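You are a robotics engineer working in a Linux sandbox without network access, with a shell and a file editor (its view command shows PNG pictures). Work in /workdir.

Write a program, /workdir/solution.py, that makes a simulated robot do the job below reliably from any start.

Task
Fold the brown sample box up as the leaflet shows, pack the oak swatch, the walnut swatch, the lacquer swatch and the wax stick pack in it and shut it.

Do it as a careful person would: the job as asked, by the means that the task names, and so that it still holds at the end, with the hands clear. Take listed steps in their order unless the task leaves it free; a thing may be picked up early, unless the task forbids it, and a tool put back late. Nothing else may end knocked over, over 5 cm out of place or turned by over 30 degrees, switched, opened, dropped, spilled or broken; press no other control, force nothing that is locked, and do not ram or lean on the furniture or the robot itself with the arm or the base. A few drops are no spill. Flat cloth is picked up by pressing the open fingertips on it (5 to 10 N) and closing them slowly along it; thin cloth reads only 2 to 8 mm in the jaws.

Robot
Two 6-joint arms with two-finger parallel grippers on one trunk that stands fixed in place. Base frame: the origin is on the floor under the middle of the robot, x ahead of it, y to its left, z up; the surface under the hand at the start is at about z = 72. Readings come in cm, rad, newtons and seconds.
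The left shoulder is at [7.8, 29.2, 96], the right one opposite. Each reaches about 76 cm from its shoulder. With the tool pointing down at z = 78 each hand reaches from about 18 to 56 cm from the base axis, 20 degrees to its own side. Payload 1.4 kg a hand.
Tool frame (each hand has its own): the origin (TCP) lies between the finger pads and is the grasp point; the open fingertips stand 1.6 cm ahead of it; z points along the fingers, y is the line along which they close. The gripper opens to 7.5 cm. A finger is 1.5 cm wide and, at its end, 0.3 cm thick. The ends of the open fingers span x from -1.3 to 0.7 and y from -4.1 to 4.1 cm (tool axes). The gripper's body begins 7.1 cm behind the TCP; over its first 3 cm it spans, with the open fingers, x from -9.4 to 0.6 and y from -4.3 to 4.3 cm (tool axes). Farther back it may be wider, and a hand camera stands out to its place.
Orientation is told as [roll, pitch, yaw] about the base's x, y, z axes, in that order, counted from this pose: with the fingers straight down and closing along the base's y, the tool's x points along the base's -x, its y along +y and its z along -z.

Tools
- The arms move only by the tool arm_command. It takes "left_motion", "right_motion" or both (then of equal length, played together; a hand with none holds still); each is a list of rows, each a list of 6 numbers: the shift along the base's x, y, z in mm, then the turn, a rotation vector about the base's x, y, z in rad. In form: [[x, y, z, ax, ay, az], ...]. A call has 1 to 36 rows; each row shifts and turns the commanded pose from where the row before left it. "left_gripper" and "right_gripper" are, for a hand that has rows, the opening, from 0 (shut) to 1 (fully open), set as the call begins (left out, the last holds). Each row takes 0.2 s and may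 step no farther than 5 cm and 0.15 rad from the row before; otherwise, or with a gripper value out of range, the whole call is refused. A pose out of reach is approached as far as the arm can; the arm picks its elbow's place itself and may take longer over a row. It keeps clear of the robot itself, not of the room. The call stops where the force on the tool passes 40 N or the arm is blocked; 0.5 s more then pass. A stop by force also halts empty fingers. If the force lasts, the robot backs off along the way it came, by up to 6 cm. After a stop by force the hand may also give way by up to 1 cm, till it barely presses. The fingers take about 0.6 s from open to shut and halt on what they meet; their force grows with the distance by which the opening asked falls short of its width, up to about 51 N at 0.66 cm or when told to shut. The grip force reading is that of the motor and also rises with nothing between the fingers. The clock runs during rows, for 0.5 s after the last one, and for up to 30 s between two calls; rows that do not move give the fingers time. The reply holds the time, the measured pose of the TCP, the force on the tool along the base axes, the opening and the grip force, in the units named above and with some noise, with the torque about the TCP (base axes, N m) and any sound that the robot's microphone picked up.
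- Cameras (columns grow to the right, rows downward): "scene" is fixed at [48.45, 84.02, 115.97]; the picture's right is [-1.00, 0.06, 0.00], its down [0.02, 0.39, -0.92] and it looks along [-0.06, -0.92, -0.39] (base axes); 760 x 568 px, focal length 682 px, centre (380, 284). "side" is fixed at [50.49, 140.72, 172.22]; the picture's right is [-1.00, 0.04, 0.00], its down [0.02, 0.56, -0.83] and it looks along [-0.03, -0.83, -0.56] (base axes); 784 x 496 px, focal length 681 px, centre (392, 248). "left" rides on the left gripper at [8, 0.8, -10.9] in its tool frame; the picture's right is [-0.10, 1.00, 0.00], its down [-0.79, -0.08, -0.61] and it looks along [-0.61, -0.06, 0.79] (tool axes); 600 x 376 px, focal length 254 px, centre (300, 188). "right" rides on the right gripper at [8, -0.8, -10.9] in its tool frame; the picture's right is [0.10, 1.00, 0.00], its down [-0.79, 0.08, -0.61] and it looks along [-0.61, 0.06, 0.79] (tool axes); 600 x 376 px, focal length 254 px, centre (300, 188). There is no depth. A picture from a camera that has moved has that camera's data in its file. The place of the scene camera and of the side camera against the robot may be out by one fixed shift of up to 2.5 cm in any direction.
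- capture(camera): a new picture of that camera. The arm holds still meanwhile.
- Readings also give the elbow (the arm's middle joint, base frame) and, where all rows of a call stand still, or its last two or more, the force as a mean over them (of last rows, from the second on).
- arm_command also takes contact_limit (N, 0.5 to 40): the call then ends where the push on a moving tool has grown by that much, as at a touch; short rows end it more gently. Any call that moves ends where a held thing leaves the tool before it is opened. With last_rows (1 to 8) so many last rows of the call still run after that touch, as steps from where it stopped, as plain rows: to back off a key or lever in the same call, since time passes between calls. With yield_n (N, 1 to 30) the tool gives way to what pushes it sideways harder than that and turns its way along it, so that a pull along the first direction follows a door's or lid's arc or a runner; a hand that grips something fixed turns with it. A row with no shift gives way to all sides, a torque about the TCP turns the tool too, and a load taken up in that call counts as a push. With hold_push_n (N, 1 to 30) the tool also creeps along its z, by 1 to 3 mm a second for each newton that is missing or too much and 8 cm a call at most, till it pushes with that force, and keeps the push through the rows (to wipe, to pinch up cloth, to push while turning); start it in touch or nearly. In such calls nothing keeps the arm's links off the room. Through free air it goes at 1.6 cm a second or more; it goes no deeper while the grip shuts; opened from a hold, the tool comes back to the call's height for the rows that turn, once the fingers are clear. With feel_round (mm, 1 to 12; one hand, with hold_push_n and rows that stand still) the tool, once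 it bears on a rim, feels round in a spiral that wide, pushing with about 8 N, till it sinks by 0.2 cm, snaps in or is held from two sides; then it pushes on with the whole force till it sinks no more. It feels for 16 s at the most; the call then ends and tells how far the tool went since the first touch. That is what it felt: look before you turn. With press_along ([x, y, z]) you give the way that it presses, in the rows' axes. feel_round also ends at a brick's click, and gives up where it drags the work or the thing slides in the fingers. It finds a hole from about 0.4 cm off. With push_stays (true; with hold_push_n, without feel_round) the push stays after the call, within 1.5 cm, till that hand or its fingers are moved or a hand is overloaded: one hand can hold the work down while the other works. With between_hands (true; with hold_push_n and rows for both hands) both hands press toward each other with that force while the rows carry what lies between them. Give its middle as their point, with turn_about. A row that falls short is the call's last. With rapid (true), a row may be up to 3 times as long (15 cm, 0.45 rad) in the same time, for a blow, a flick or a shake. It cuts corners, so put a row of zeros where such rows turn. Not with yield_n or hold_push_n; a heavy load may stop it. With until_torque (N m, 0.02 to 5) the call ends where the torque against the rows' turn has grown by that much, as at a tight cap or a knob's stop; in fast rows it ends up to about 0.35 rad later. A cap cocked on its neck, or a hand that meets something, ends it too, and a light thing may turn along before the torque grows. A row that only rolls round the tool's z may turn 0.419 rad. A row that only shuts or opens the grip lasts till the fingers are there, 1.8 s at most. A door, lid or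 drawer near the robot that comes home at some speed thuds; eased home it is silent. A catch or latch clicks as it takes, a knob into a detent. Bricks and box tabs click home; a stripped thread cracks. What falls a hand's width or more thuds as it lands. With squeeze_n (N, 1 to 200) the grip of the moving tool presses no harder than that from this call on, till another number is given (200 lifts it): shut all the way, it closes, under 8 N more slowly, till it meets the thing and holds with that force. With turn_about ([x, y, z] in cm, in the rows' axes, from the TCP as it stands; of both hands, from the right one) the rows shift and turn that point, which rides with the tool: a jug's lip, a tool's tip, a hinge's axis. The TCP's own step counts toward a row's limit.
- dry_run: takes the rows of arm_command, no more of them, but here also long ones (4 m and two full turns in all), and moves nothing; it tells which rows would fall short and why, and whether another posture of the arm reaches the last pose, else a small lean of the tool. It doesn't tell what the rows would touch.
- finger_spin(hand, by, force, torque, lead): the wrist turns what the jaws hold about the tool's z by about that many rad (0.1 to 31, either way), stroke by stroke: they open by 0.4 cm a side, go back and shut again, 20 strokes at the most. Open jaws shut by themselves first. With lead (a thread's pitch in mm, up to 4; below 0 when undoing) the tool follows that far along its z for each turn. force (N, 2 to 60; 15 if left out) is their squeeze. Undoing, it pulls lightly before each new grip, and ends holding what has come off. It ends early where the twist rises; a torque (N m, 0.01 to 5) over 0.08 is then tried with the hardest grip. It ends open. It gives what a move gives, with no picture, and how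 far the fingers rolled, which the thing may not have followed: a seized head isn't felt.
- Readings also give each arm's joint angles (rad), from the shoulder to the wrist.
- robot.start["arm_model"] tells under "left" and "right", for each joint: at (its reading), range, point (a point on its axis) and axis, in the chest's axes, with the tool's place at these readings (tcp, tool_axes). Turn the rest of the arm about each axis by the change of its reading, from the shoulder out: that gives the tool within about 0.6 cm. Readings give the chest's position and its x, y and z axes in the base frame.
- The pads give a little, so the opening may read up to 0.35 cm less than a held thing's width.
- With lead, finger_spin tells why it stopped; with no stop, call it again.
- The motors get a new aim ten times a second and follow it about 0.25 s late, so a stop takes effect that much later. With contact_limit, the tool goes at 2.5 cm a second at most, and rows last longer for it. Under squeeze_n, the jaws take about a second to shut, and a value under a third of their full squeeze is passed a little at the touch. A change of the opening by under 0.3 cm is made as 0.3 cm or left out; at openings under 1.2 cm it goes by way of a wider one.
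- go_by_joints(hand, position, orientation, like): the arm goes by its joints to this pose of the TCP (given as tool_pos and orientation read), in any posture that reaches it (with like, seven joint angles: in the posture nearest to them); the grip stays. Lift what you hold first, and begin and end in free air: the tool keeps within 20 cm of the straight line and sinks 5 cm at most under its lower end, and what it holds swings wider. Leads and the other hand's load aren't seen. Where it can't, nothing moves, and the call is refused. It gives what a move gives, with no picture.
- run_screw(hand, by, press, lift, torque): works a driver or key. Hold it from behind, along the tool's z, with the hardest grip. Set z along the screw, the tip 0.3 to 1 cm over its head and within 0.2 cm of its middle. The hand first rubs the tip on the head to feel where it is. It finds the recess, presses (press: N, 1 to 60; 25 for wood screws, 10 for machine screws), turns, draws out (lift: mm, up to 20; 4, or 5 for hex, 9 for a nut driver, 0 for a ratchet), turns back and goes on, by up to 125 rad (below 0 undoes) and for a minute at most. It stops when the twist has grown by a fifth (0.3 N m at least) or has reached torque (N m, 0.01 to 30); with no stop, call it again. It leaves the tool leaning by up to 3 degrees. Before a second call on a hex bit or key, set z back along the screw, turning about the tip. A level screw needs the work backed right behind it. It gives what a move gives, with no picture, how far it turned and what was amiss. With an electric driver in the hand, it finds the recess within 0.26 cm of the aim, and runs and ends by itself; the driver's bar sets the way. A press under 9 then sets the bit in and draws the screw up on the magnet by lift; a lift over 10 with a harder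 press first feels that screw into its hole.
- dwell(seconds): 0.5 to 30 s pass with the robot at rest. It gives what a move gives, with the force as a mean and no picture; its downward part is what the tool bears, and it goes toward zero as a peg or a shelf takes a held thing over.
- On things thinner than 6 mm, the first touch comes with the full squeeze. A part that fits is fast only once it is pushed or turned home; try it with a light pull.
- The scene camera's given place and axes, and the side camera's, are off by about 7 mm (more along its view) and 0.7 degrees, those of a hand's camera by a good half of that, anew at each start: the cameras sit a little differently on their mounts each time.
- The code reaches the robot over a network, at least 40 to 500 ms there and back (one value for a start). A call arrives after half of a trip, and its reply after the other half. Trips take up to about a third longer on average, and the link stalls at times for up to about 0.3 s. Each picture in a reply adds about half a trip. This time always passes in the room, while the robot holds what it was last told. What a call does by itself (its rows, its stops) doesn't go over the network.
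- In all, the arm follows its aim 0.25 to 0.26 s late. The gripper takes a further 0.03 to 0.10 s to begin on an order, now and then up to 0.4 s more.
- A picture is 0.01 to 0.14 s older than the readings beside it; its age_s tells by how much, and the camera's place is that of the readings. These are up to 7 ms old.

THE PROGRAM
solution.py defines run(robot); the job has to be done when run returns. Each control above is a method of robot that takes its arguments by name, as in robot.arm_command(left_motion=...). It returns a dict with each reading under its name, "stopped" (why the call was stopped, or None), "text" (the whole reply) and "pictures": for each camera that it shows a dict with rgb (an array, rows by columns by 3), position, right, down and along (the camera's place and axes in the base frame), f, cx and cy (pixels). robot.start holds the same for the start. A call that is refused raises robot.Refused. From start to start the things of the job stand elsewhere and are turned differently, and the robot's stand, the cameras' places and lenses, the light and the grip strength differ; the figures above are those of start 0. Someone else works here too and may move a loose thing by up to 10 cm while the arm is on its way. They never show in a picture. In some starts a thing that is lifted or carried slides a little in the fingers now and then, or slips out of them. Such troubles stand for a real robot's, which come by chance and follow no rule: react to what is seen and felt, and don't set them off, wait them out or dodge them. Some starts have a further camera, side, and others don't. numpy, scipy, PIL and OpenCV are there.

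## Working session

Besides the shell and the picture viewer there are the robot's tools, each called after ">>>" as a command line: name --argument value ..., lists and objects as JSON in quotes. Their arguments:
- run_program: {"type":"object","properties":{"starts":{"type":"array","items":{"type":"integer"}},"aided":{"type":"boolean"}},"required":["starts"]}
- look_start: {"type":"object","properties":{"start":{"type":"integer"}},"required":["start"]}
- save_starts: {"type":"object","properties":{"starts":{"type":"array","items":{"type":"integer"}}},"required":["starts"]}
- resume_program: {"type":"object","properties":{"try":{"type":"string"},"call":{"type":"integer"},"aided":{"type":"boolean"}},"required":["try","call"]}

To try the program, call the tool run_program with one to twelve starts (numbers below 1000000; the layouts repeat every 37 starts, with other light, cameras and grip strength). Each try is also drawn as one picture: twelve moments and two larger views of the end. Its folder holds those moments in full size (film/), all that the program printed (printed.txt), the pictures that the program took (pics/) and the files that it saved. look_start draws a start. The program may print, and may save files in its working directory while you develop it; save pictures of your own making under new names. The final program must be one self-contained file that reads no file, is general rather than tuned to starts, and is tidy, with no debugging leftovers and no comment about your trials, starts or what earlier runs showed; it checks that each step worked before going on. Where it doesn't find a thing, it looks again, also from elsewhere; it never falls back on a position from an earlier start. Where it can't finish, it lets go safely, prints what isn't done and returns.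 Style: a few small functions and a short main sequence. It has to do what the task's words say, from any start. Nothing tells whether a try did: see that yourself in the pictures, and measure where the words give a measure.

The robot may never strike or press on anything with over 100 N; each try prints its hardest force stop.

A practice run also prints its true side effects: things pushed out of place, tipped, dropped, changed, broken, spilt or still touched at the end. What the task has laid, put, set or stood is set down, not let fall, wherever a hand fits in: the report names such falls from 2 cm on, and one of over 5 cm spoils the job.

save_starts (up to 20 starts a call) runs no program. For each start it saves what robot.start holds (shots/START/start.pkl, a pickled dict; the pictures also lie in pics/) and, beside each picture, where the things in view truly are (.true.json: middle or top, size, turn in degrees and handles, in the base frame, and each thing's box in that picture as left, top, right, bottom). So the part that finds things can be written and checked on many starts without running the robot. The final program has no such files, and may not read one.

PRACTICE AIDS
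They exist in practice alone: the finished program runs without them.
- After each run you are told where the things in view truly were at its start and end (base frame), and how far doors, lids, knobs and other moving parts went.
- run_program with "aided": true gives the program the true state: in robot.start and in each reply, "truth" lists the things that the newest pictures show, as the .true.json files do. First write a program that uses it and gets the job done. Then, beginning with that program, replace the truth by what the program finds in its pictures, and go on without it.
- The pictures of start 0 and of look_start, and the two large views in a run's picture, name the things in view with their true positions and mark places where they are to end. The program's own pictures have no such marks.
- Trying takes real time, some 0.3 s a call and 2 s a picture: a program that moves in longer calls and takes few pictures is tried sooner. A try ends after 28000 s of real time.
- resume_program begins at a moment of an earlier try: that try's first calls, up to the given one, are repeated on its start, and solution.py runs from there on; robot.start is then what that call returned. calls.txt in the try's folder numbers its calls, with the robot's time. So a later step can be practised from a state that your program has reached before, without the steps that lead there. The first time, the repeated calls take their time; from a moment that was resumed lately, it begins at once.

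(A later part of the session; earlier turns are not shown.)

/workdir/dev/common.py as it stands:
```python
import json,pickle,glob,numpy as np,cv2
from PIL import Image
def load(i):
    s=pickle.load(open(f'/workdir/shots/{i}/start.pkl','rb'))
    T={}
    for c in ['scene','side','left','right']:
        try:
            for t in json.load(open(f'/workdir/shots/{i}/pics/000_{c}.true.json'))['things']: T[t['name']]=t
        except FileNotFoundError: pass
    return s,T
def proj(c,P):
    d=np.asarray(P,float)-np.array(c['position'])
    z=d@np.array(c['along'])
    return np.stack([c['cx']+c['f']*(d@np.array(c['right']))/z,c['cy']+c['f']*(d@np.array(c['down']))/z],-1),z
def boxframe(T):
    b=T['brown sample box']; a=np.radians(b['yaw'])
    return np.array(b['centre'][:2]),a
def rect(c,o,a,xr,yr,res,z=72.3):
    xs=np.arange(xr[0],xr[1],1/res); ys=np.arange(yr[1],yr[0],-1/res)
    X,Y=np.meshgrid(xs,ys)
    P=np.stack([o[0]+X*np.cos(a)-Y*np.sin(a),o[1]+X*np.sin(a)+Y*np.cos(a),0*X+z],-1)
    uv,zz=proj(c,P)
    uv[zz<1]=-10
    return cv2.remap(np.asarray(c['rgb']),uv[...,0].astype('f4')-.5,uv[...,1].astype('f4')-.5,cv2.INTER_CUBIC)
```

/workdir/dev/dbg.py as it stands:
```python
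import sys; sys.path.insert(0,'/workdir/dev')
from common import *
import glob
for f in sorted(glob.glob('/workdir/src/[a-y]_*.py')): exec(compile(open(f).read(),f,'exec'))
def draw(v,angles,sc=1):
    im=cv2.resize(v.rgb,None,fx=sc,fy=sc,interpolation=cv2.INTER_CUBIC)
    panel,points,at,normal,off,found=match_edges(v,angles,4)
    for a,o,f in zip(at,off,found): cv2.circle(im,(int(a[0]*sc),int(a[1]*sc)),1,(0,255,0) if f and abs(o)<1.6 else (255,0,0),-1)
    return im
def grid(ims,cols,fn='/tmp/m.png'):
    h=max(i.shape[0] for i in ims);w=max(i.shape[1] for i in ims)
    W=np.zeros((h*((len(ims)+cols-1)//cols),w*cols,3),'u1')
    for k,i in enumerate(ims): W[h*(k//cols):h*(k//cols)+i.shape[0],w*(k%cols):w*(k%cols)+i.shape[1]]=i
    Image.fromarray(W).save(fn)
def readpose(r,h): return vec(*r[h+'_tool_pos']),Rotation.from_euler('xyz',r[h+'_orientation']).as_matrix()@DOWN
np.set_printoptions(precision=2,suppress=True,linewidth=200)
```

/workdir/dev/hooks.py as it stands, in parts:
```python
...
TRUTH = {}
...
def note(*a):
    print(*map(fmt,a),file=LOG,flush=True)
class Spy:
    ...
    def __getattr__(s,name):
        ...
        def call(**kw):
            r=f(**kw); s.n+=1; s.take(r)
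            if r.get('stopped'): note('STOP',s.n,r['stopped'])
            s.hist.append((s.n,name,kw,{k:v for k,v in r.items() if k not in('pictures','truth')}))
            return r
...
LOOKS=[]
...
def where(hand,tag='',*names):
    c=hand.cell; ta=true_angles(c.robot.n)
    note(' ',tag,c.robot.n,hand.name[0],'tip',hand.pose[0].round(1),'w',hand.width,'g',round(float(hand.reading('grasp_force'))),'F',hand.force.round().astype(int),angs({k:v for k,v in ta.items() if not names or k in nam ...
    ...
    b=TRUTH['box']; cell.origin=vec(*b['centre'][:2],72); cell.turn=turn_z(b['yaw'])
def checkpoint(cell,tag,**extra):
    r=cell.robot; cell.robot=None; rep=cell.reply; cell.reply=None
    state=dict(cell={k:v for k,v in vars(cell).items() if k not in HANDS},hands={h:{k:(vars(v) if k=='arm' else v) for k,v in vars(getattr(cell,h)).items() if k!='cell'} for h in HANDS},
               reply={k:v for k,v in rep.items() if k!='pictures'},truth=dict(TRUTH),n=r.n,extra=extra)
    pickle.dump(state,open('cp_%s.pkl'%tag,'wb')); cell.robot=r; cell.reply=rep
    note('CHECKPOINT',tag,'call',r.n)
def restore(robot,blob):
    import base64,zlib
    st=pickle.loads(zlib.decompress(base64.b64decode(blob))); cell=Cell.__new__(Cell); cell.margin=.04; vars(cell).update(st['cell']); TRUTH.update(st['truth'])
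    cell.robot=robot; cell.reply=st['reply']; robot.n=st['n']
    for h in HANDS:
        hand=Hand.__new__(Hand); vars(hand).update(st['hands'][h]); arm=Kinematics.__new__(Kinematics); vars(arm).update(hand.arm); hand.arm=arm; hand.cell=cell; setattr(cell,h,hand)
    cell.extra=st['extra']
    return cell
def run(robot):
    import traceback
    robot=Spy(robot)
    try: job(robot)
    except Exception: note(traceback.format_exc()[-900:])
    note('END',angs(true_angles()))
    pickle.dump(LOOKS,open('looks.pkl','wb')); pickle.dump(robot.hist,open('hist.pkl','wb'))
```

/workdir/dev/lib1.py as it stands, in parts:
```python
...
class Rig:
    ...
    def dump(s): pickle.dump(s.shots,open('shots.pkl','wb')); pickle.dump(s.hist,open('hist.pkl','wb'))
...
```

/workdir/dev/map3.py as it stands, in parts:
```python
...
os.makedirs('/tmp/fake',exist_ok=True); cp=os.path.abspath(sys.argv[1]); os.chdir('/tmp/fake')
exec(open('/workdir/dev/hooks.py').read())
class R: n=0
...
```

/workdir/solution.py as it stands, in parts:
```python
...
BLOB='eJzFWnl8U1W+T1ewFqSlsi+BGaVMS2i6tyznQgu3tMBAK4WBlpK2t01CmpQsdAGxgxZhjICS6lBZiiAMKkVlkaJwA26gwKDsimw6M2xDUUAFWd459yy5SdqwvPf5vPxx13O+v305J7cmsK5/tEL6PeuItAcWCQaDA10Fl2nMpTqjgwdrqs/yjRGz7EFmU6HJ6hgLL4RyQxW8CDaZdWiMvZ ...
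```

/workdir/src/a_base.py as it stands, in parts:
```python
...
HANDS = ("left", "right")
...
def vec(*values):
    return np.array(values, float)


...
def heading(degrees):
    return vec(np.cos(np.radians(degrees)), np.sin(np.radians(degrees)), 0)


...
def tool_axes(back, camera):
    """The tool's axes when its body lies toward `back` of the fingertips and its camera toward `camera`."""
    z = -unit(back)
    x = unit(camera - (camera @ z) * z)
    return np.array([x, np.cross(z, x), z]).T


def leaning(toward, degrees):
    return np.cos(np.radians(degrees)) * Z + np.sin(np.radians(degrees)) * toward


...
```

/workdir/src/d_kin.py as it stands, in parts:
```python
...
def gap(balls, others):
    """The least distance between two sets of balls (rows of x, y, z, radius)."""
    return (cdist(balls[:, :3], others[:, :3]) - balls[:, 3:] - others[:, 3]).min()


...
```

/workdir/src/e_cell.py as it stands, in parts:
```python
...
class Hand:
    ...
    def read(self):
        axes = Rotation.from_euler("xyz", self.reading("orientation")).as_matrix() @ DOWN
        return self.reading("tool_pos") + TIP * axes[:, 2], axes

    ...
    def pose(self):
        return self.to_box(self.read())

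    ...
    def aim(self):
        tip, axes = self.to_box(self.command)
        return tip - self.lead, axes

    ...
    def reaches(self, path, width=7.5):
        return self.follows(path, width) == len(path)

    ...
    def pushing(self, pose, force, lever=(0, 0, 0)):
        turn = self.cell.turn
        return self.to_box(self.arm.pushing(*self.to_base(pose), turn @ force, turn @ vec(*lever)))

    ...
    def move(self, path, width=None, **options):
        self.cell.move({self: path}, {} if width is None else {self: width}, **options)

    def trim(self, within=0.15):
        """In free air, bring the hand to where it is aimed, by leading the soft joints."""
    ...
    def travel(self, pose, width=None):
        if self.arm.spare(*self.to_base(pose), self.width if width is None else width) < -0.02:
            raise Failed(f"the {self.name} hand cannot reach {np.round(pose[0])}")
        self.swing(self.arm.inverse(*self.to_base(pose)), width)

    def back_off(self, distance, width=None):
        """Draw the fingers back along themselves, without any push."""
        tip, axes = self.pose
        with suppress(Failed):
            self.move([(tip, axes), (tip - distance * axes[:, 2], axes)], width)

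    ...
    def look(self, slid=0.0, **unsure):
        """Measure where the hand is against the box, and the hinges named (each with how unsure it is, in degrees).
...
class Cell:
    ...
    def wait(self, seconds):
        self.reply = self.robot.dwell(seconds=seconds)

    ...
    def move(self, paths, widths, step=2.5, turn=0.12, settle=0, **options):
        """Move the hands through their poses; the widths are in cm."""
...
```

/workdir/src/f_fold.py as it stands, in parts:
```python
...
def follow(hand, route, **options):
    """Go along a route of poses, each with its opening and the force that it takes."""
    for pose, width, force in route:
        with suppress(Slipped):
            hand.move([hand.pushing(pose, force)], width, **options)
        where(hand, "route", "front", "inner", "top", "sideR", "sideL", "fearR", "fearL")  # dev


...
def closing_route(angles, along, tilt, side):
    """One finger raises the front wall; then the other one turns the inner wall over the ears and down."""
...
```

```bash
cd /workdir; dev/log 45
```

```text
--- close front left 0 15 1 [0.0,3.5,0.3] 26 0 -85
look 419 r [134,184] off [0.3,1.0,-0.1] [2.7,2.7,-0.7] boxerr [-0.2,1.3] -1.9
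  holding 420 r tip [0.5,3.7,-0.3] w 0.0 g 41 F [1,1,22]  boxerr [-0.1,1.4] -1.9
look 422 l [83,150] off [-0.5,1.0,0.3] [-1.5,-3.5,0.9] boxerr [-0.1,1.4] -1.9 inner 82/80 front 20/23
  route 425 l tip [0.0,-8.8,3.3] w 7.17 g 0 F [-2,0,-1] sideR=87 sideL=89 fearR=88 fearL=82 front=23 inner=80 top=2 boxerr [-0.1,1.4] -1.9
  route 426 l tip [-0.1,-7.1,5.1] w 7.2 g 1 F [-1,-3,-2] sideR=87 sideL=86 fearR=88 fearL=84 front=48 inner=80 top=2 boxerr [-0.1,1.4] -1.9
  route 427 l tip [-0.1,-6.5,5.8] w 7.21 g 2 F [0,-3,-4] sideR=87 sideL=85 fearR=88 fearL=86 front=62 inner=80 top=2 boxerr [-0.1,1.4] -1.9
  route 428 l tip [-0.1,-6.3,5.9] w 7.21 g 2 F [-1,-3,0] sideR=87 sideL=85 fearR=88 fearL=86 front=67 inner=80 top=2 boxerr [-0.1,1.4] -1.9
  route 429 l tip [-0.1,-6.0,6.2] w 7.21 g 2 F [-2,-2,-4] sideR=87 sideL=85 fearR=88 fearL=87 front=74 inner=80 top=2 boxerr [-0.1,1.4] -1.9
  route 430 l tip [-0.1,-5.9,6.3] w 7.21 g 2 F [2,-4,-2] sideR=87 sideL=85 fearR=88 fearL=88 front=77 inner=80 top=2 boxerr [-0.1,1.4] -1.9
  route 431 l tip [-0.7,-5.8,6.8] w 5.22 g 1 F [2,-2,1] sideR=87 sideL=85 fearR=90 fearL=90 front=90 inner=80 top=2 boxerr [-0.1,1.4] -1.9
  route 432 l tip [-0.6,-6.0,6.2] w 4.37 g 0 F [0,-3,10] sideR=87 sideL=85 fearR=90 fearL=90 front=90 inner=80 top=2 boxerr [-0.1,1.4] -1.9
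  route 433 l tip [-0.5,-6.2,5.6] w 3.74 g 0 F [1,-3,15] sideR=87 sideL=85 fearR=90 fearL=90 front=90 inner=80 top=2 boxerr [-0.1,1.4] -1.9
  route 434 l tip [-0.4,-6.3,5.2] w 3.03 g 0 F [4,-3,16] sideR=87 sideL=85 fearR=90 fearL=90 front=90 inner=100 top=5 boxerr [-0.1,1.4] -1.9
  route 435 l tip [-0.5,-6.8,5.2] w 2.04 g 1 F [3,-3,14] sideR=87 sideL=85 fearR=90 fearL=90 front=90 inner=115 top=8 boxerr [-0.1,1.4] -1.9
CHECKPOINT straddle call 436
  open 437 l tip [-0.5,-6.8,5.3] w 2.44 g 0 F [1,-2,9] sideR=87 sideL=85 front=88 inner=113 top=8 boxerr [-0.1,1.4] -1.9
  hard 438 l tip [-0.6,-7.0,5.3] w 0.87 g 53 F [2,-3,11] sideR=87 sideL=86 front=90 inner=138 top=8 boxerr [-0.2,1.7] -1.9
  open 439 l tip [-0.7,-6.6,4.5] w 2.37 g 0 F [0,-1,4] sideR=87 sideL=86 front=88 inner=131 top=8 boxerr [-0.2,1.7] -1.9
  hard 440 l tip [-0.8,-6.6,4.3] w 1.24 g 42 F [2,-4,6] sideR=88 sideL=87 front=90 inner=154 top=25 boxerr [-0.1,1.9] -2.9
  open 441 l tip [-0.9,-6.4,4.1] w 2.44 g 1 F [0,0,4] sideR=88 sideL=87 front=88 inner=137 top=15 boxerr [-0.2,1.8] -2.9
  soft 442 l tip [-0.9,-6.5,3.9] w 1.66 g 9 F [2,-1,3] sideR=88 sideL=88 front=90 inner=149 top=18 boxerr [-0.2,1.9] -2.9
  down 443 l tip [-0.4,-7.0,0.7] w 1.56 g 14 F [-1,0,18] sideR=88 sideL=88 front=90 inner=169 top=45 boxerr [-0.1,1.5] -2.9
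  open 444 l tip [0.1,-7.7,1.4] w 2.42 g 3 F [0,0,-1] sideR=88 sideL=88 front=90 inner=157 top=35 boxerr [0.5,0.4] -1.9 tilt 1
  soft 445 l tip [-0.0,-7.5,1.9] w 1.19 g 13 F [-2,2,-1] sideR=89 sideL=89 front=91 inner=175 top=50 boxerr [0.5,1.1] -1.9 tilt 1
  down 446 l tip [0.9,-7.9,0.7] w 0.9 g 20 F [1,-3,24] sideR=89 sideL=89 front=90 inner=180 top=60 boxerr [1.0,1.0] -1.9
  soft 448 l tip [0.2,-7.3,2.0] w 1.02 g 9 F [-2,0,-1] sideR=89 sideL=89 front=91 inner=177 top=55 boxerr [0.6,1.5] -1.9 tilt 2
-0.63 5 35 30 -90
look 450 r [50,103] off [-0.1,0.2,-0.3] [2.2,-0.7,1.3] boxerr [0.7,1.5] -1.9 tilt 2
  press 456 r tip [5.4,-7.2,5.5] w 0.0 g 41 F [0,1,11] sideR=89 sideL=89 front=90 inner=179 top=60 boxerr [0.2,1.3] -2.9 tilt 5
  press 457 r tip [5.6,-7.1,5.3] w 0.0 g 40 F [1,2,18] sideR=89 sideL=89 front=90 inner=179 top=60 boxerr [0.2,1.3] -2.9 tilt 5
  press 458 r tip [5.6,-7.2,5.3] w 0.0 g 40 F [1,2,19] sideR=89 sideL=89 front=90 inner=180 top=60 boxerr [0.2,1.3] -1.9 tilt 5
  hard 459 l tip [-0.2,-7.5,1.7] w 0.89 g 26 F [-2,0,-5] sideR=89 sideL=89 front=90 inner=180 top=60 boxerr [0.3,1.2] -1.9 tilt 5
look 460 r [77,143] off [0.8,0.3,0.4] [2.8,1.8,0.6] boxerr [0.3,1.2] -1.9 tilt 5
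look 462 r [77,141] off [0.2,-0.0,0.1] [2.7,1.8,0.9] boxerr [0.3,1.3] -1.9 tilt 4
  open 463 l tip [-0.1,-7.3,2.0] w 3.99 g 1 F [-1,0,0] sideR=89 sideL=89 front=84 inner=136 top=38 boxerr [0.3,0.4] -1.9
look 465 l [50,95] off [-0.5,-0.7,0.6] [-4.9,-4.1,0.3] boxerr [1.6,0.1] -2.9 tilt 10
  free 465 l tip [1.1,-5.5,7.2] w 4.0 g 2 F [0,0,-2] sideR=89 sideL=89 front=82 inner=132 top=36 boxerr [1.6,0.1] -2.9 tilt 10
END back=2 sideR=89 sideL=89 fearR=89 fearL=89 front=82 inner=132 top=36
```

```bash
cd /workdir && python3 - <<'E'
import pickle,cv2,numpy as np
L=pickle.load(open('runs/046_start17/looks.pkl','rb'))
ims=[cv2.resize(np.ascontiguousarray(l['rgb'][...,::-1]),None,fx=1.5,fy=1.5,interpolation=cv2.INTER_CUBIC) for l in L if l['n'] in (450,460,462,465)]
cv2.imwrite('/tmp/m.png',np.vstack([np.hstack(ims[:2]),np.hstack(ims[2:])]))
E
grep -n -i -e sound -e click runs/046_start17/log.txt runs/046_start17/calls.txt | head
```

```text
(no output)
```

View /tmp/m.png

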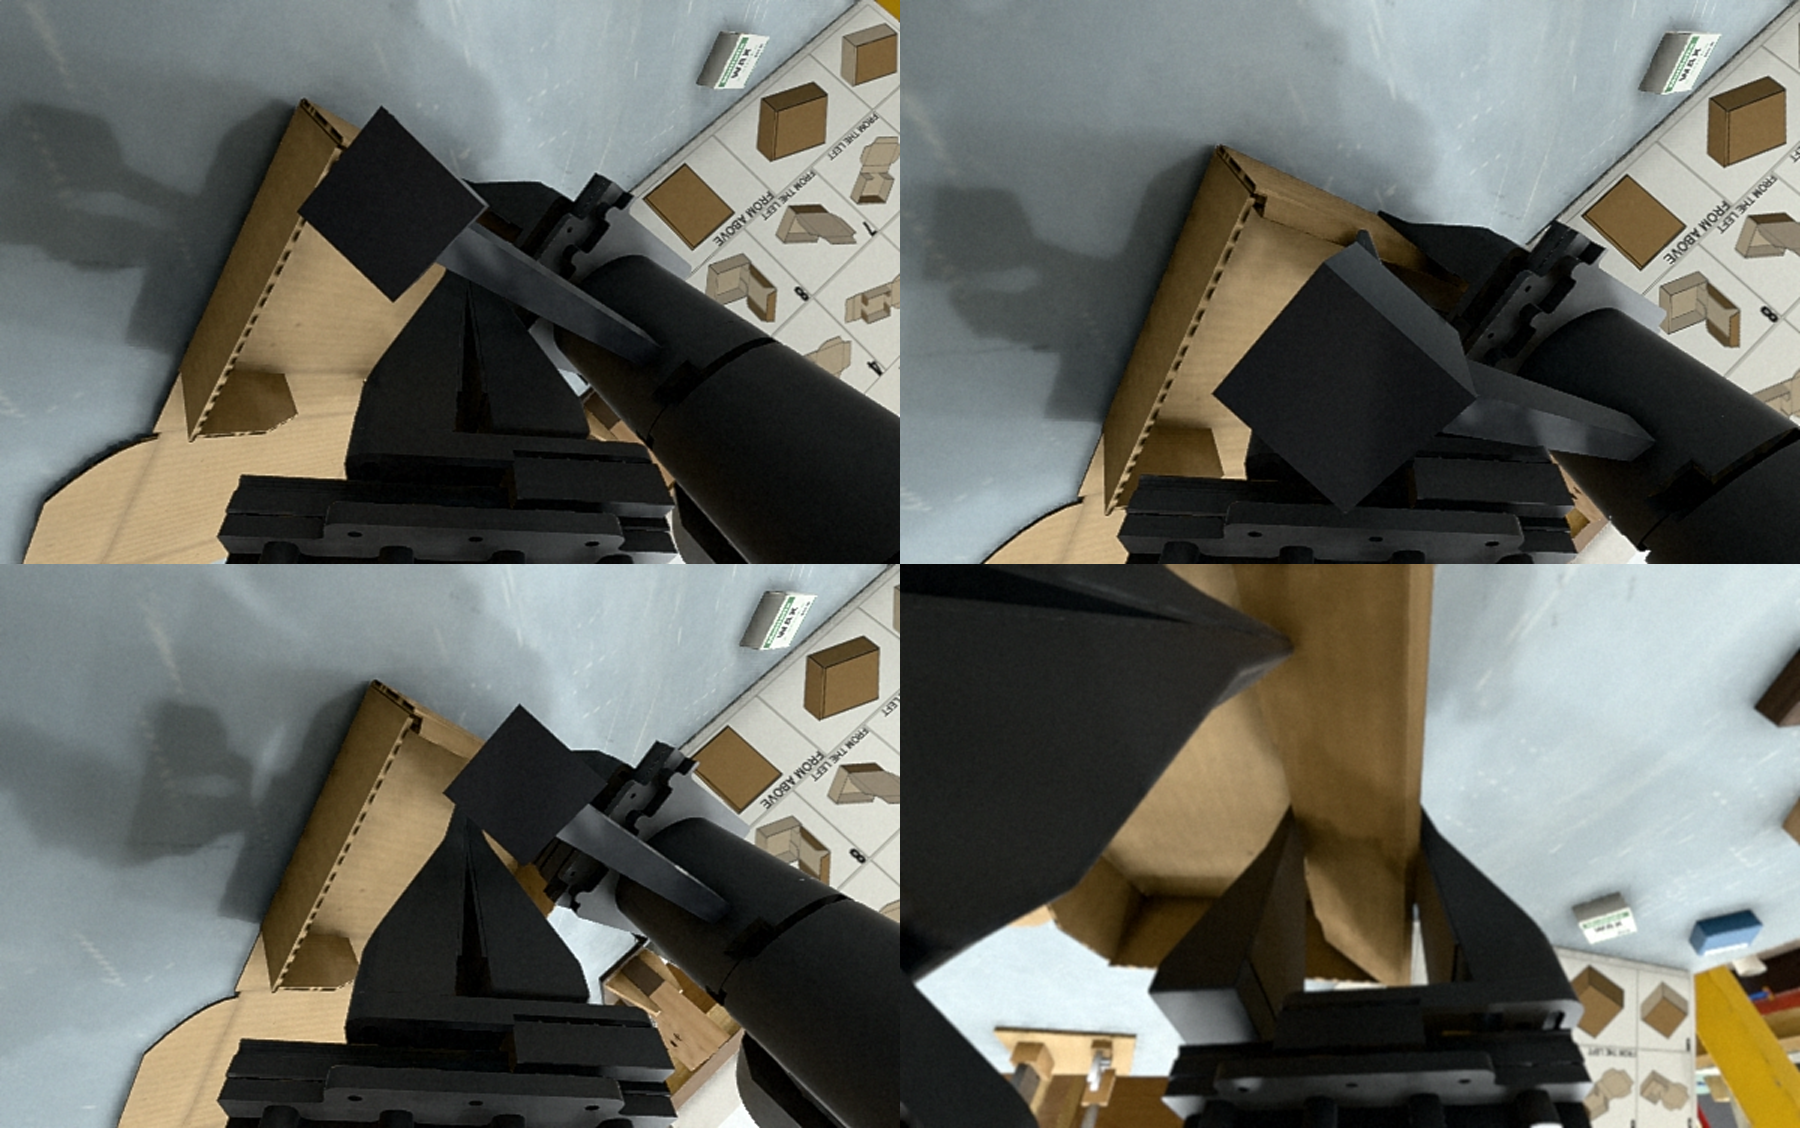

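```bash
cd /workdir && cat > dev/x8.py <<'E'
def job(robot):
    cell=restore(robot,BLOB); L,R=cell.left,cell.right; hand=L; how=cell.extra['how']
    W=lambda h,t: where(h,t,'front','inner','top')
    route = closing_route(cell.angles, *how)
    axes=route[-1][0][1]; P=lambda z,x=0:(vec(x,-7.3,z),axes)
    def mv(*a,**k):
        with suppress(Failed): hand.move(*a,**k)
    mv([P(3.5)],0,squeeze_n=200,settle=4); W(hand,'hard')
    mv([P(3.0)],2.4,settle=2); W(hand,'open')
    mv([P(3.0)],0,squeeze_n=14,settle=7); W(hand,'soft')
    mv([hand.pushing(P(1.5),-20*Z)],step=1,settle=2); W(hand,'down')
    mv([hand.pushing(P(2.,-3),-2*Z)],2.6,settle=2)
    mv([hand.pushing(P(2.,-3),-4*Z)],1.2,squeeze_n=200,settle=4); W(hand,'soft')
    checkpoint(cell,'held',how=how)
    room=hand.room([hand.pose],2); best=[]
    for x,lean,to,turn in product((4,5.5,7),(20,35,45,55),range(-90,91,30),(0,45,-45,90,-90)):
        spot=vec(x,-7.2,5.3); pose=spot,tool_axes(leaning(heading(to),lean),heading(to+turn))
        path=[(spot+2*Z-4*pose[1][:,2],pose[1]),(spot+1*Z,pose[1]),pose]
        if R.reaches(path,0) and R.reaches([R.pushing(pose,-35*Z)],0):
            best.append((min(gap(R.room(path+[R.pushing(pose,-35*Z)],0),room),3)-lean/40,x,lean,to,turn,path))
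    s,*k,path=max(best,key=lambda b:b[0]); note(s,*k)
    R.travel(path[0],0); R.look(); R.move(path[1:2]); R.trim()
    for f in (8,22):
        with suppress(Failed): R.move([R.pushing(path[2],-f*Z)],step=1,settle=2)
        W(R,'press')
    checkpoint(cell,'press',how=how,pose=path[2])
    for w in (1.7,1.3,.9,1.4,0.6):
        mv([hand.aim],w,settle=4); W(hand,'w%.1f'%w)
    with suppress(Failed): R.move([R.pushing(path[2],-35*Z)],step=1,settle=2)
    W(R,'press')
    for w in (1.7,1.3,.9,1.4,0.6,3.5):
        mv([hand.aim],w,settle=4); W(hand,'w%.1f'%w)
    R.back_off(4); R.look()
    W(hand,'free')
E
dev/go x8.py 17 runs/046_start17/cp_straddle.pkl
```

```text
CHECKPOINT held call 442
0.23 7 55 90 45
CHECKPOINT press call 447
END front=90 top=8 fearR=90 sideR=87 inner=115 fearL=90 sideL=85

0.5s
```

>>> resume_program --try "046_start17" --call 436 --aided true

```text
start 17: the program ran to its end; ended at 961 s after 10 calls; force stops 0; side effects: samples front is still touched; samples inner is still touched; picture: runs/047_start17/film.png
truly, at the start (base frame, cm): brown sample box middle [38.3, -12.4, 72.1], turned -134.0 degrees; oak swatch middle [55.4, 20.8, 72.9], turned 96.0 degrees; brown sample box inside top [38.4, -12.6, 72.3], turned -134.0 degrees; walnut swatch middle [44.4, 15.7, 72.9], turned 167.0 degrees; lacquer swatch middle [75.2, 20.5, 72.9], turned 99.0 degrees; wax stick pack middle [66.4, 8.3, 72.9], turned 107.0 degrees; brown sample box front wall middle [31.1, -5.4, 72.1], turned to -0.0 degrees (shut 90.0, open 0.0); brown sample box wall top middle [29.2, -3.6, 72.1], turned to -0.0 degrees (shut 90.0, open 0.0); brown sample box right front ear middle [23.3, -13.2, 72.1], turned to -0.0 degrees (shut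 90.0, open 0.0); brown sample box right side middle [30.6, -20.3, 72.1], turned to 0.0 degrees (shut 90.0, open 0.0); brown sample box inner wall middle [27.3, -1.7, 72.1], turned to 0.0 degrees (shut 90.0, open 0.0); brown sample box left front ear middle [38.6, 2.6, 72.1], turned to -0.0 degrees (shut 90.0, open 0.0); brown sample box left side middle [46.0, -4.5, 72.1], turned to 0.0 degrees (shut 90.0, open 0.0); brown sample box back wall middle [45.5, -19.4, 72.1], turned to -0.0 degrees (shut 90.0, open 0.0); brown sample box right back ear middle [37.8, -27.3, 72.1], turned to 0.0 degrees (shut 90.0, open 0.0); brown sample box left back ear middle [53.1, -11.5, 72.1], turned to 0.0 degrees (shut 90.0, open 0.0)
truly, at the end (base frame, cm): brown sample box middle [40.7, -14.4, 72.3], turned 166.0 degrees; oak swatch middle [55.4, 20.8, 72.9], turned 96.0 degrees; brown sample box inside top [40.7, -14.5, 72.4], turned 166.0 degrees; walnut swatch middle [44.4, 15.7, 72.9], turned 167.0 degrees; lacquer swatch middle [75.2, 20.5, 72.9], turned 99.0 degrees; wax stick pack middle [66.4, 8.3, 72.9], turned 107.0 degrees; brown sample box front wall middle [42.6, -7.0, 74.7], turned to 90.5 degrees (shut 90.0, open 0.0); brown sample box inner wall middle [42.4, -7.7, 75.1], turned to 121.2 degrees (shut 90.0, open 0.0); brown sample box wall top middle [42.5, -7.3, 77.2], turned to 53.5 degrees (shut 90.0, open 0.0); brown sample box right front ear middle [36.9, -5.9, 74.7], turned to 89.9 degrees (shut 90.0, open 0.0); brown sample box left front ear middle [48.1, -8.7, 74.7], turned to 89.9 degrees (shut 90.0, open 0.0); brown sample box right side middle [32.3, -12.3, 74.6], turned to 89.0 degrees (shut 90.0, open 0.0); brown sample box left side middle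 [49.1, -16.5, 74.6], turned to 89.0 degrees (shut 90.0, open 0.0); brown sample box right back ear middle [33.0, -20.1, 74.6], turned to 86.8 degrees (shut 90.0, open 0.0); brown sample box left back ear middle [44.7, -23.5, 74.6], turned to 79.2 degrees (shut 90.0, open 0.0); brown sample box back wall middle [38.2, -24.1, 72.2], turned to 0.4 degrees (shut 90.0, open 0.0)
truly, parts that move: brown sample box front wall turns from 90 (shut) to 0 (open) degrees: -0 at the start, -0 to 90.6 on the way, 90.5 at the end; brown sample box wall top turns from 90 (shut) to 0 (open) degrees: -0 at the start, -0 to 53.6 on the way, 53.5 at the end; brown sample box right front ear turns from 90 (shut) to 0 (open) degrees: -0 at the start, -0 to 90.4 on the way, 89.9 at the end; brown sample box right side turns from 90 (shut) to 0 (open) degrees: 0 at the start, 0 to 89 on the way, 89 at the end; brown sample box inner wall turns from 90 (shut) to 0 (open) degrees: 0 at the start, 0 to 133 on the way, 121.2 at the end; brown sample box left front ear turns from 90 (shut) to 0 (open) degrees: -0 at the start, -0 to 90.4 on the way, 89.9 at the end; brown sample box left side turns from 90 (shut) to 0 (open) degrees: 0 at the start, 0 to 89.3 on the way, 89 at the end; brown sample box back wall turns from 90 (shut) to 0 (open) degrees: -0 at the start, -0 to 0.4 on the way, 0.4 at the end
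```

```bash
cd /workdir; dev/log 45
```

```text
  hard 437 l tip [-0.6,-7.1,5.3] w 0.89 g 53 F [1,-2,8] top=8 inner=137 front=90 boxerr [-0.1,1.6] -1.9
  open 438 l tip [-0.7,-6.7,4.6] w 2.38 g 0 F [-1,0,3] top=8 inner=130 front=87 boxerr [-0.1,1.6] -1.9
  soft 439 l tip [-0.7,-6.7,4.3] w 1.63 g 10 F [1,-1,4] top=10 inner=143 front=90 boxerr [-0.2,1.7] -1.9
  down 440 l tip [-0.4,-7.0,3.3] w 1.54 g 12 F [2,-2,25] top=27 inner=157 front=90 boxerr [-0.2,1.7] -1.9
  soft 442 l tip [-2.7,-7.2,0.9] w 1.38 g 17 F [0,-1,3] top=46 inner=172 front=91 boxerr [-2.1,1.3] -2.9
CHECKPOINT held call 442
-0.18 5.5 55 90 -90
look 444 r [38,140] off [-0.4,0.9,0.2] [3.1,4.3,-1.5] boxerr [-2.1,1.3] -2.9
STOP 446 stopped in row 1 (left hand): the held thing left the tool; the commanded pose is now the measured one
Traceback (most recent call last):
  File "solution.py", line 1110, in run
    try: job(robot)
  File "solution.py", line 1135, in job
    self.move([pose])
  File "solution.py", line 566, in move
    self.cell.move({self: path}, {} if width is None else {self: width}, **options)
  File "solution.py", line 674, in move
    raise Slipped(why) if "left the tool" in why else Failed(why)
<run_path>.Slipped: stopped in row 1 (left hand): the held thing left the tool; the commanded pose is now the measured one

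END top=54 inner=175 front=90 fearL=90 fearR=90 sideR=89 sideL=89
```

```bash
cd /workdir && python3 - <<'E'
s=open('dev/hooks.py').read()
s=s.replace("""            r=f(**kw); s.n+=1""","""            if CELLS: CPS[s.n]=snapshot(CELLS[-1],{})
            r=f(**kw); s.n+=1""")
a=s.index("def checkpoint"); b=s.index("def restore")
s=s[:a]+'''CELLS=[]; CPS={}
_init=Cell.__init__
def _cell_init(self,robot): _init(self,robot); CELLS.append(self)
Cell.__init__=_cell_init
def snapshot(cell,extra):
    return pickle.dumps(dict(cell={k:v for k,v in vars(cell).items() if k not in HANDS+('robot','reply')},hands={h:{k:(vars(v) if k=='arm' else v) for k,v in vars(getattr(cell,h)).items() if k!='cell'} for h in HANDS},
               reply={k:v for k,v in cell.reply.items() if k not in('pictures','truth','text','arm_model')},truth=dict(TRUTH),n=cell.robot.n,extra=extra))
def checkpoint(cell,tag,**extra):
    open('cp_%s.pkl'%tag,'wb').write(snapshot(cell,extra)); note('CHECKPOINT',tag,'call',cell.robot.n)
'''+s[b:]
s=s.replace("    cell.extra=st['extra']\n","    cell.extra=st['extra']; CELLS.append(cell)\n")
s=s.replace("    pickle.dump(LOOKS","    if CELLS: CPS[robot.n]=snapshot(CELLS[-1],{})\n    pickle.dump(CPS,open('cps.pkl','wb')); pickle.dump(LOOKS")
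open('dev/hooks.py','w').write(s)
E
cat > dev/cp <<'E'
#!/usr/bin/env python3
# cp run n -> /workdir/runs/cp.pkl (state after call n of that run)
import sys,glob,pickle
d=sorted(glob.glob('/workdir/runs/'+sys.argv[1]+'*'))[-1]
open('/workdir/runs/cp.pkl','wb').write(pickle.load(open(d+'/cps.pkl','rb'))[int(sys.argv[2])]); print(d)
E
chmod +x dev/cp
python3 - <<'E'
import pickle,numpy as np,sys,base64,zlib,os
os.chdir('/tmp/fake')
exec(open('/workdir/dev/dbg.py').read()); exec(open('/workdir/dev/hooks.py').read())
class R: n=0
cell=restore(R(),base64.b64encode(zlib.compress(open('/workdir/runs/046_start17/cp_straddle.pkl','rb').read())))
for n,name,kw,r in pickle.load(open('/workdir/runs/046_start17/hist.pkl','rb')):
    if 436<n<=458 and name=='arm_command':
        cell.reply=r
        for h in HANDS:
            if h+'_motion' in kw: getattr(cell,h).follow(np.array(kw[h+'_motion']))
cell.robot.n=458
open('/workdir/runs/cp.pkl','wb').write(snapshot(cell,{})); print(cell.left.pose[0],cell.left.aim[0],cell.right.pose[0],cell.right.aim[0])
E
cat > dev/x8.py <<'E'
def job(robot):
    cell=restore(robot,BLOB); L,R=cell.left,cell.right; hand=L
    W=lambda h,t: where(h,t,'front','inner','top')
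    def mv(*a,**k):
        with suppress(Failed): hand.move(*a,**k)
    pose=R.pose; lp=L.pose
    mv([hand.pushing((lp[0]-.5*Z,lp[1]),-5*Z)],settle=2); W(hand,'down')
    for f in (24,36):
        with suppress(Failed): R.move([R.pushing(pose,-f*Z)],step=1,settle=2)
        W(R,'press')
        for w in (1.7,1.3,.9,1.4,0):
            mv([hand.aim],w,settle=4,squeeze_n=200); W(hand,'w%.1f'%w)
    cell.wait(30); W(R,'waited')
    for w in (1.4,2,3.5):
        mv([hand.aim],w,settle=4); W(hand,'w%.1f'%w)
    R.back_off(4); R.look()
    W(hand,'free')
E
dev/go x8.py 17 runs/cp.pkl
```

```text
[-0.18 -7.53  1.69] [ 0.  -7.3  2.6] [ 5.45 -7.98  5.57] [11.07 -0.45 -0.12]
END front=90 top=8 fearR=90 sideR=87 inner=115 fearL=90 sideL=85

0.0s
```

>>> resume_program --try "046_start17" --call 458 --aided true

```text
start 17: the program ran to its end; ended at 1038 s after 19 calls; force stops 0; side effects: samples front is still touched; samples inner is still touched; picture: runs/048_start17/film.png
truly, at the start (base frame, cm): brown sample box middle [38.3, -12.4, 72.1], turned -134.0 degrees; oak swatch middle [55.4, 20.8, 72.9], turned 96.0 degrees; brown sample box inside top [38.4, -12.6, 72.3], turned -134.0 degrees; walnut swatch middle [44.4, 15.7, 72.9], turned 167.0 degrees; lacquer swatch middle [75.2, 20.5, 72.9], turned 99.0 degrees; wax stick pack middle [66.4, 8.3, 72.9], turned 107.0 degrees; brown sample box front wall middle [31.1, -5.4, 72.1], turned to -0.0 degrees (shut 90.0, open 0.0); brown sample box wall top middle [29.2, -3.6, 72.1], turned to -0.0 degrees (shut 90.0, open 0.0); brown sample box right front ear middle [23.3, -13.2, 72.1], turned to -0.0 degrees (shut 90.0, open 0.0); brown sample box right side middle [30.6, -20.3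, 72.1], turned to 0.0 degrees (shut 90.0, open 0.0); brown sample box inner wall middle [27.3, -1.7, 72.1], turned to 0.0 degrees (shut 90.0, open 0.0); brown sample box left front ear middle [38.6, 2.6, 72.1], turned to -0.0 degrees (shut 90.0, open 0.0); brown sample box left side middle [46.0, -4.5, 72.1], turned to 0.0 degrees (shut 90.0, open 0.0); brown sample box back wall middle [45.5, -19.4, 72.1], turned to -0.0 degrees (shut 90.0, open 0.0); brown sample box right back ear middle [37.8, -27.3, 72.1], turned to 0.0 degrees (shut 90.0, open 0.0); brown sample box left back ear middle [53.1, -11.5, 72.1], turned to 0.0 degrees (shut 90.0, open 0.0)
truly, at the end (base frame, cm): brown sample box middle [39.0, -12.0, 72.2], turned 166.0 degrees; oak swatch middle [55.4, 20.8, 72.9], turned 96.0 degrees; brown sample box inside top [39.0, -12.1, 72.3], turned 166.0 degrees; walnut swatch middle [44.4, 15.7, 72.9], turned 167.0 degrees; lacquer swatch middle [75.2, 20.5, 72.9], turned 99.0 degrees; wax stick pack middle [66.4, 8.3, 72.9], turned 107.0 degrees; brown sample box inner wall middle [40.5, -6.2, 75.6], turned to 99.2 degrees (shut 90.0, open 0.0); brown sample box front wall middle [40.9, -4.4, 74.6], turned to 86.5 degrees (shut 90.0, open 0.0); brown sample box wall top middle [40.9, -4.5, 77.2], turned to 44.7 degrees (shut 90.0, open 0.0); brown sample box right front ear middle [35.2, -3.4, 74.7], turned to 89.3 degrees (shut 90.0, open 0.0); brown sample box right side middle [30.5, -9.8, 74.6], turned to 88.1 degrees (shut 90.0, open 0.0); brown sample box left side middle [47.4, -14.1, 74.6], turned to 89.0 degrees (shut 90.0, open 0.0); brown sample box right back ear middle [31.3, -17.7, 74.6], turned to 86.7 degrees (shut 90.0, open 0.0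); brown sample box left back ear middle [43.0, -21.1, 74.5], turned to 79.2 degrees (shut 90.0, open 0.0); brown sample box back wall middle [36.5, -21.7, 72.2], turned to 0.2 degrees (shut 90.0, open 0.0); brown sample box lid middle [34.2, -30.9, 72.1], turned to 0.0 degrees (shut 90.0, open 0.0)
truly, parts that move: brown sample box front wall turns from 90 (shut) to 0 (open) degrees: -0 at the start, -0 to 90.6 on the way, 86.5 at the end; brown sample box wall top turns from 90 (shut) to 0 (open) degrees: -0 at the start, -0 to 64.1 on the way, 44.7 at the end; brown sample box right front ear turns from 90 (shut) to 0 (open) degrees: -0 at the start, -0 to 89.3 on the way, 89.3 at the end; brown sample box right side turns from 90 (shut) to 0 (open) degrees: 0 at the start, 0 to 88.8 on the way, 88.1 at the end; brown sample box inner wall turns from 90 (shut) to 0 (open) degrees: 0 at the start, 0 to 131.3 on the way, 99.2 at the end; brown sample box left front ear turns from 90 (shut) to 0 (open) degrees: -0 at the start, -0 to -0 on the way, -0 at the end; brown sample box left side turns from 90 (shut) to 0 (open) degrees: 0 at the start, 0 to 89.1 on the way, 89 at the end; brown sample box back wall turns from 90 (shut) to 0 (open) degrees: -0 at the start, -0.3 to 1.3 on the way, 0.2 at the end
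```

```bash
cd /workdir; dev/log 45
```

```text
cat: /workdir/runs/cp.pkl/log.txt: Not a directory
```

```bash
cd /workdir && mv runs/cp.pkl /workdir/cp.pkl && sed -i 's#/workdir/runs/cp.pkl#/workdir/cp.pkl#g' dev/cp && dev/log 45; grep -v -e '^$' runs/048_start17/calls.txt | tail -3 | cut -c1-300
```

```text
  down 459 l tip [-0.0,-7.6,0.9] w 0.89 g 25 F [0,0,4] front=90 inner=179 top=60 boxerr [0.4,1.2] -1.9
  press 460 r tip [5.1,-7.9,5.3] w 0.0 g 40 F [2,3,19] front=90 inner=180 top=60 boxerr [0.4,1.2] -1.9
  w1.7 461 l tip [-0.0,-7.9,0.9] w 1.66 g 0 F [-1,-1,4] front=90 inner=178 top=63 boxerr [0.4,1.2] -1.9
  w1.3 462 l tip [-0.0,-7.7,0.9] w 1.26 g 0 F [0,-1,4] front=90 inner=179 top=64 boxerr [0.4,1.2] -1.9
STOP 463 stopped in row 4 (left hand): the held thing left the tool; the commanded pose is now the measured one
  w0.9 463 l tip [-0.2,-7.7,1.1] w 0.85 g 53 F [0,-1,2] front=90 inner=180 top=64 boxerr [0.2,1.1] -1.9 tilt 1
  w1.4 464 l tip [-0.2,-7.8,1.0] w 1.24 g 3 F [0,-1,0] front=90 inner=176 top=55 boxerr [0.2,0.9] -1.9
  w0.0 465 l tip [-0.2,-7.9,1.0] w 0.87 g 53 F [0,-3,0] front=91 inner=179 top=57 boxerr [0.2,0.9] -1.9
  press 466 r tip [4.5,-8.2,5.7] w 0.0 g 41 F [1,1,2] front=91 inner=179 top=57 boxerr [0.2,0.9] -1.9
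  w1.7 467 l tip [-0.1,-7.6,1.0] w 1.69 g 2 F [1,-1,0] front=90 inner=170 top=54 boxerr [0.3,0.9] -1.9
  w1.3 468 l tip [-0.1,-7.8,1.0] w 1.24 g 3 F [0,0,0] front=90 inner=176 top=55 boxerr [0.4,0.8] -2.9
  w0.9 469 l tip [-0.1,-7.9,1.0] w 0.99 g 5 F [-2,0,0] front=91 inner=179 top=59 boxerr [0.3,0.9] -2.9
  w1.4 470 l tip [-0.1,-7.8,1.0] w 1.41 g 2 F [-1,0,0] front=90 inner=174 top=56 boxerr [0.4,0.8] -1.9
  w0.0 471 l tip [-0.1,-7.8,1.0] w 0.87 g 53 F [0,-3,1] front=91 inner=179 top=58 boxerr [0.4,0.9] -2.9
  waited 472 r tip [4.6,-8.2,5.7] w 0.0 g 40 F [0,1,2] front=91 inner=179 top=59 boxerr [0.4,1.0] -2.9
  w1.4 473 l tip [-0.1,-7.6,1.0] w 1.4 g 1 F [2,-1,0] front=90 inner=174 top=55 boxerr [0.4,0.9] -2.9
  w2.0 474 l tip [-0.1,-7.5,1.0] w 2.01 g 1 F [0,0,0] front=89 inner=165 top=52 boxerr [0.4,0.8] -1.9
  w3.5 475 l tip [-0.1,-7.5,1.0] w 3.52 g 1 F [-1,0,1] front=88 inner=152 top=48 boxerr [0.4,0.8] -1.9
TXT 476 right hand out of reach, approached as far as the arm can: row 3 (row 3: the arm would meet the other arm; short by 1.5 cm and 0.052 rad)
look 477 r [34,124] off [-0.1,0.8,-0.5] [2.8,1.6,0.4] boxerr [-0.2,-0.5] -1.9
  free 477 l tip [-0.6,-8.3,1.1] w 3.52 g 1 F [0,-4,0] front=86 inner=144 top=45 boxerr [-0.2,-0.5] -1.9
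END front=86 inner=144 top=45 sideR=88 sideL=89 fearR=89 fearL=90
475 1037.1 s arm_command
476 1038.3 s arm_command
477 1038.3 s capture
```

```bash
cd /workdir && dev/cp 048 462 && cat > dev/x8.py <<'E'
def job(robot):
    cell=restore(robot,BLOB); L,R=cell.left,cell.right; hand=L
    W=lambda h,t: where(h,t,'front','inner','top')
    def mv(*a,**k):
        with suppress(Failed): hand.move(*a,**k)
    pose=R.pose
    for f in ((0,0,-30),(0,4,-32),(0,9,-32),(-4,6,-36)):
        with suppress(Failed): R.move([R.pushing(pose,vec(*f))],step=1,settle=2)
        W(R,'press')
    R.look()
    cell.wait(20); W(R,'waited')
    mv([hand.aim],3,settle=4); W(hand,'open')
    with suppress(Failed): R.move([R.pushing(R.pose,-10*Z)],step=1,settle=2)
    W(R,'eased')
    with suppress(Failed): R.move([(R.pose[0]+2*Z,R.pose[1])],step=1,settle=2)
    W(R,'free')
E
cat > /tmp/p.py <<'E'
E
dev/go x8.py 17 cp.pkl
```

```text
/workdir/runs/048_start17
END front=90 top=64 fearR=90 sideR=88 inner=179 fearL=90 sideL=89

0.0s
```

>>> resume_program --try "048_start17" --call 462 --aided true

```text
start 17: the program ran to its end; ended at 1018 s after 9 calls; force stops 0; side effects: samples is still touched; samples inner is still touched; picture: runs/049_start17/film.png
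truly, at the start (base frame, cm): brown sample box middle [38.3, -12.4, 72.1], turned -134.0 degrees; oak swatch middle [55.4, 20.8, 72.9], turned 96.0 degrees; brown sample box inside top [38.4, -12.6, 72.3], turned -134.0 degrees; walnut swatch middle [44.4, 15.7, 72.9], turned 167.0 degrees; lacquer swatch middle [75.2, 20.5, 72.9], turned 99.0 degrees; wax stick pack middle [66.4, 8.3, 72.9], turned 107.0 degrees; brown sample box front wall middle [31.1, -5.4, 72.1], turned to -0.0 degrees (shut 90.0, open 0.0); brown sample box wall top middle [29.2, -3.6, 72.1], turned to -0.0 degrees (shut 90.0, open 0.0); brown sample box right front ear middle [23.3, -13.2, 72.1], turned to -0.0 degrees (shut 90.0, open 0.0); brown sample box right side middle [30.6, -20.3, 72.1], turned to 0.0 degrees (shut 90.0, open 0.0); brown sample box inner wall middle [27.3, -1.7, 72.1], turned to 0.0 degrees (shut 90.0, open 0.0); brown sample box left front ear middle [38.6, 2.6, 72.1], turned to -0.0 degrees (shut 90.0, open 0.0); brown sample box left side middle [46.0, -4.5, 72.1], turned to 0.0 degrees (shut 90.0, open 0.0); brown sample box back wall middle [45.5, -19.4, 72.1], turned to -0.0 degrees (shut 90.0, open 0.0); brown sample box right back ear middle [37.8, -27.3, 72.1], turned to 0.0 degrees (shut 90.0, open 0.0); brown sample box left back ear middle [53.1, -11.5, 72.1], turned to 0.0 degrees (shut 90.0, open 0.0)
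truly, at the end (base frame, cm): brown sample box middle [38.2, -13.6, 72.1], turned 166.0 degrees; oak swatch middle [55.4, 20.8, 72.9], turned 96.0 degrees; walnut swatch middle [44.4, 15.7, 72.9], turned 167.0 degrees; lacquer swatch middle [75.2, 20.5, 72.9], turned 99.0 degrees; wax stick pack middle [66.4, 8.3, 72.9], turned 107.0 degrees; brown sample box front wall middle [40.0, -6.1, 74.5], turned to 89.5 degrees (shut 90.0, open 0.0); brown sample box inner wall middle [39.9, -6.8, 74.7], turned to 99.2 degrees (shut 90.0, open 0.0); brown sample box wall top middle [40.0, -6.5, 76.9], turned to 80.1 degrees (shut 90.0, open 0.0); brown sample box right front ear middle [34.3, -5.1, 74.6], turned to 89.6 degrees (shut 90.0, open 0.0); brown sample box right side middle [29.7, -11.5, 74.5], turned to 88.8 degrees (shut 90.0, open 0.0); brown sample box left side middle [46.6, -15.7, 74.5], turned to 89.0 degrees (shut 90.0, open 0.0); brown sample box right back ear middle [30.5, -19.4, 74.6], turned to 86.7 degrees (shut 90.0, open 0.0); brown sample box left back ear middle [42.2, -22.6, 74.5], turned to 79.2 degrees (shut 90.0, open 0.0); brown sample box back wall middle [35.8, -23.3, 72.1], turned to -0.0 degrees (shut 90.0, open 0.0); brown sample box lid middle [33.5, -32.5, 72.1], turned to 0.0 degrees (shut 90.0, open 0.0); brown sample box right lid wing middle [23.7, -30.4, 72.2], turned to 0.7 degrees (shut 90.0, open 0.0)
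truly, parts that move: brown sample box front wall turns from 90 (shut) to 0 (open) degrees: -0 at the start, -0 to 90.5 on the way, 89.5 at the end; brown sample box wall top turns from 90 (shut) to 0 (open) degrees: -0 at the start, -0 to 80.3 on the way, 80.1 at the end; brown sample box right front ear turns from 90 (shut) to 0 (open) degrees: -0 at the start, -0 to 90 on the way, 89.6 at the end; brown sample box right side turns from 90 (shut) to 0 (open) degrees: 0 at the start, 0 to 88.8 on the way, 88.8 at the end; brown sample box inner wall turns from 90 (shut) to 0 (open) degrees: 0 at the start, 0 to 119.7 on the way, 99.2 at the end; brown sample box left front ear turns from 90 (shut) to 0 (open) degrees: -0 at the start, -0 to -0 on the way, -0 at the end; brown sample box left side turns from 90 (shut) to 0 (open) degrees: 0 at the start, 0 to 89 on the way, 89 at the end; brown sample box back wall turns from 90 (shut) to 0 (open) degrees: -0 at the start, -0.4 to 1 on the way, -0 at the end
```

```bash
cd /workdir; dev/log 45
```

```text
  press 463 r tip [5.1,-7.9,5.1] w 0.0 g 41 F [2,3,19] front=90 inner=180 top=73 boxerr [0.4,1.2] -1.9
  press 464 r tip [5.1,-7.8,5.1] w 0.0 g 41 F [2,1,17] front=90 inner=180 top=79 boxerr [0.4,1.2] -1.9
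TXT 465 heard: click, click
  press 465 r tip [5.0,-7.7,5.0] w 0.0 g 41 F [3,2,19] front=90 inner=180 top=80 boxerr [0.4,1.2] -1.9
  press 466 r tip [5.0,-7.7,5.0] w 0.0 g 41 F [5,3,21] front=90 inner=180 top=80 boxerr [0.4,1.2] -1.9
look 467 r [79,121] off [0.7,0.6,0.2] [1.5,-0.7,0.1] boxerr [0.4,1.2] -1.9
  waited 468 r tip [4.5,-7.4,5.3] w 0.0 g 41 F [4,3,19] front=90 inner=180 top=80 boxerr [0.3,1.2] -1.9
  open 469 l tip [-0.1,-8.4,1.0] w 2.94 g 0 F [0,-2,6] front=90 inner=180 top=80 boxerr [0.3,1.2] -1.9
  eased 470 r tip [4.4,-7.6,5.4] w 0.0 g 41 F [3,4,16] front=90 inner=180 top=80 boxerr [0.3,1.2] -1.9
  free 471 r tip [4.3,-7.4,6.7] w 0.0 g 41 F [0,-1,0] front=90 inner=179 top=80 boxerr [0.3,1.2] -1.9
END front=90 inner=179 top=80 fearR=90 sideR=89 sideL=89 fearL=90
```

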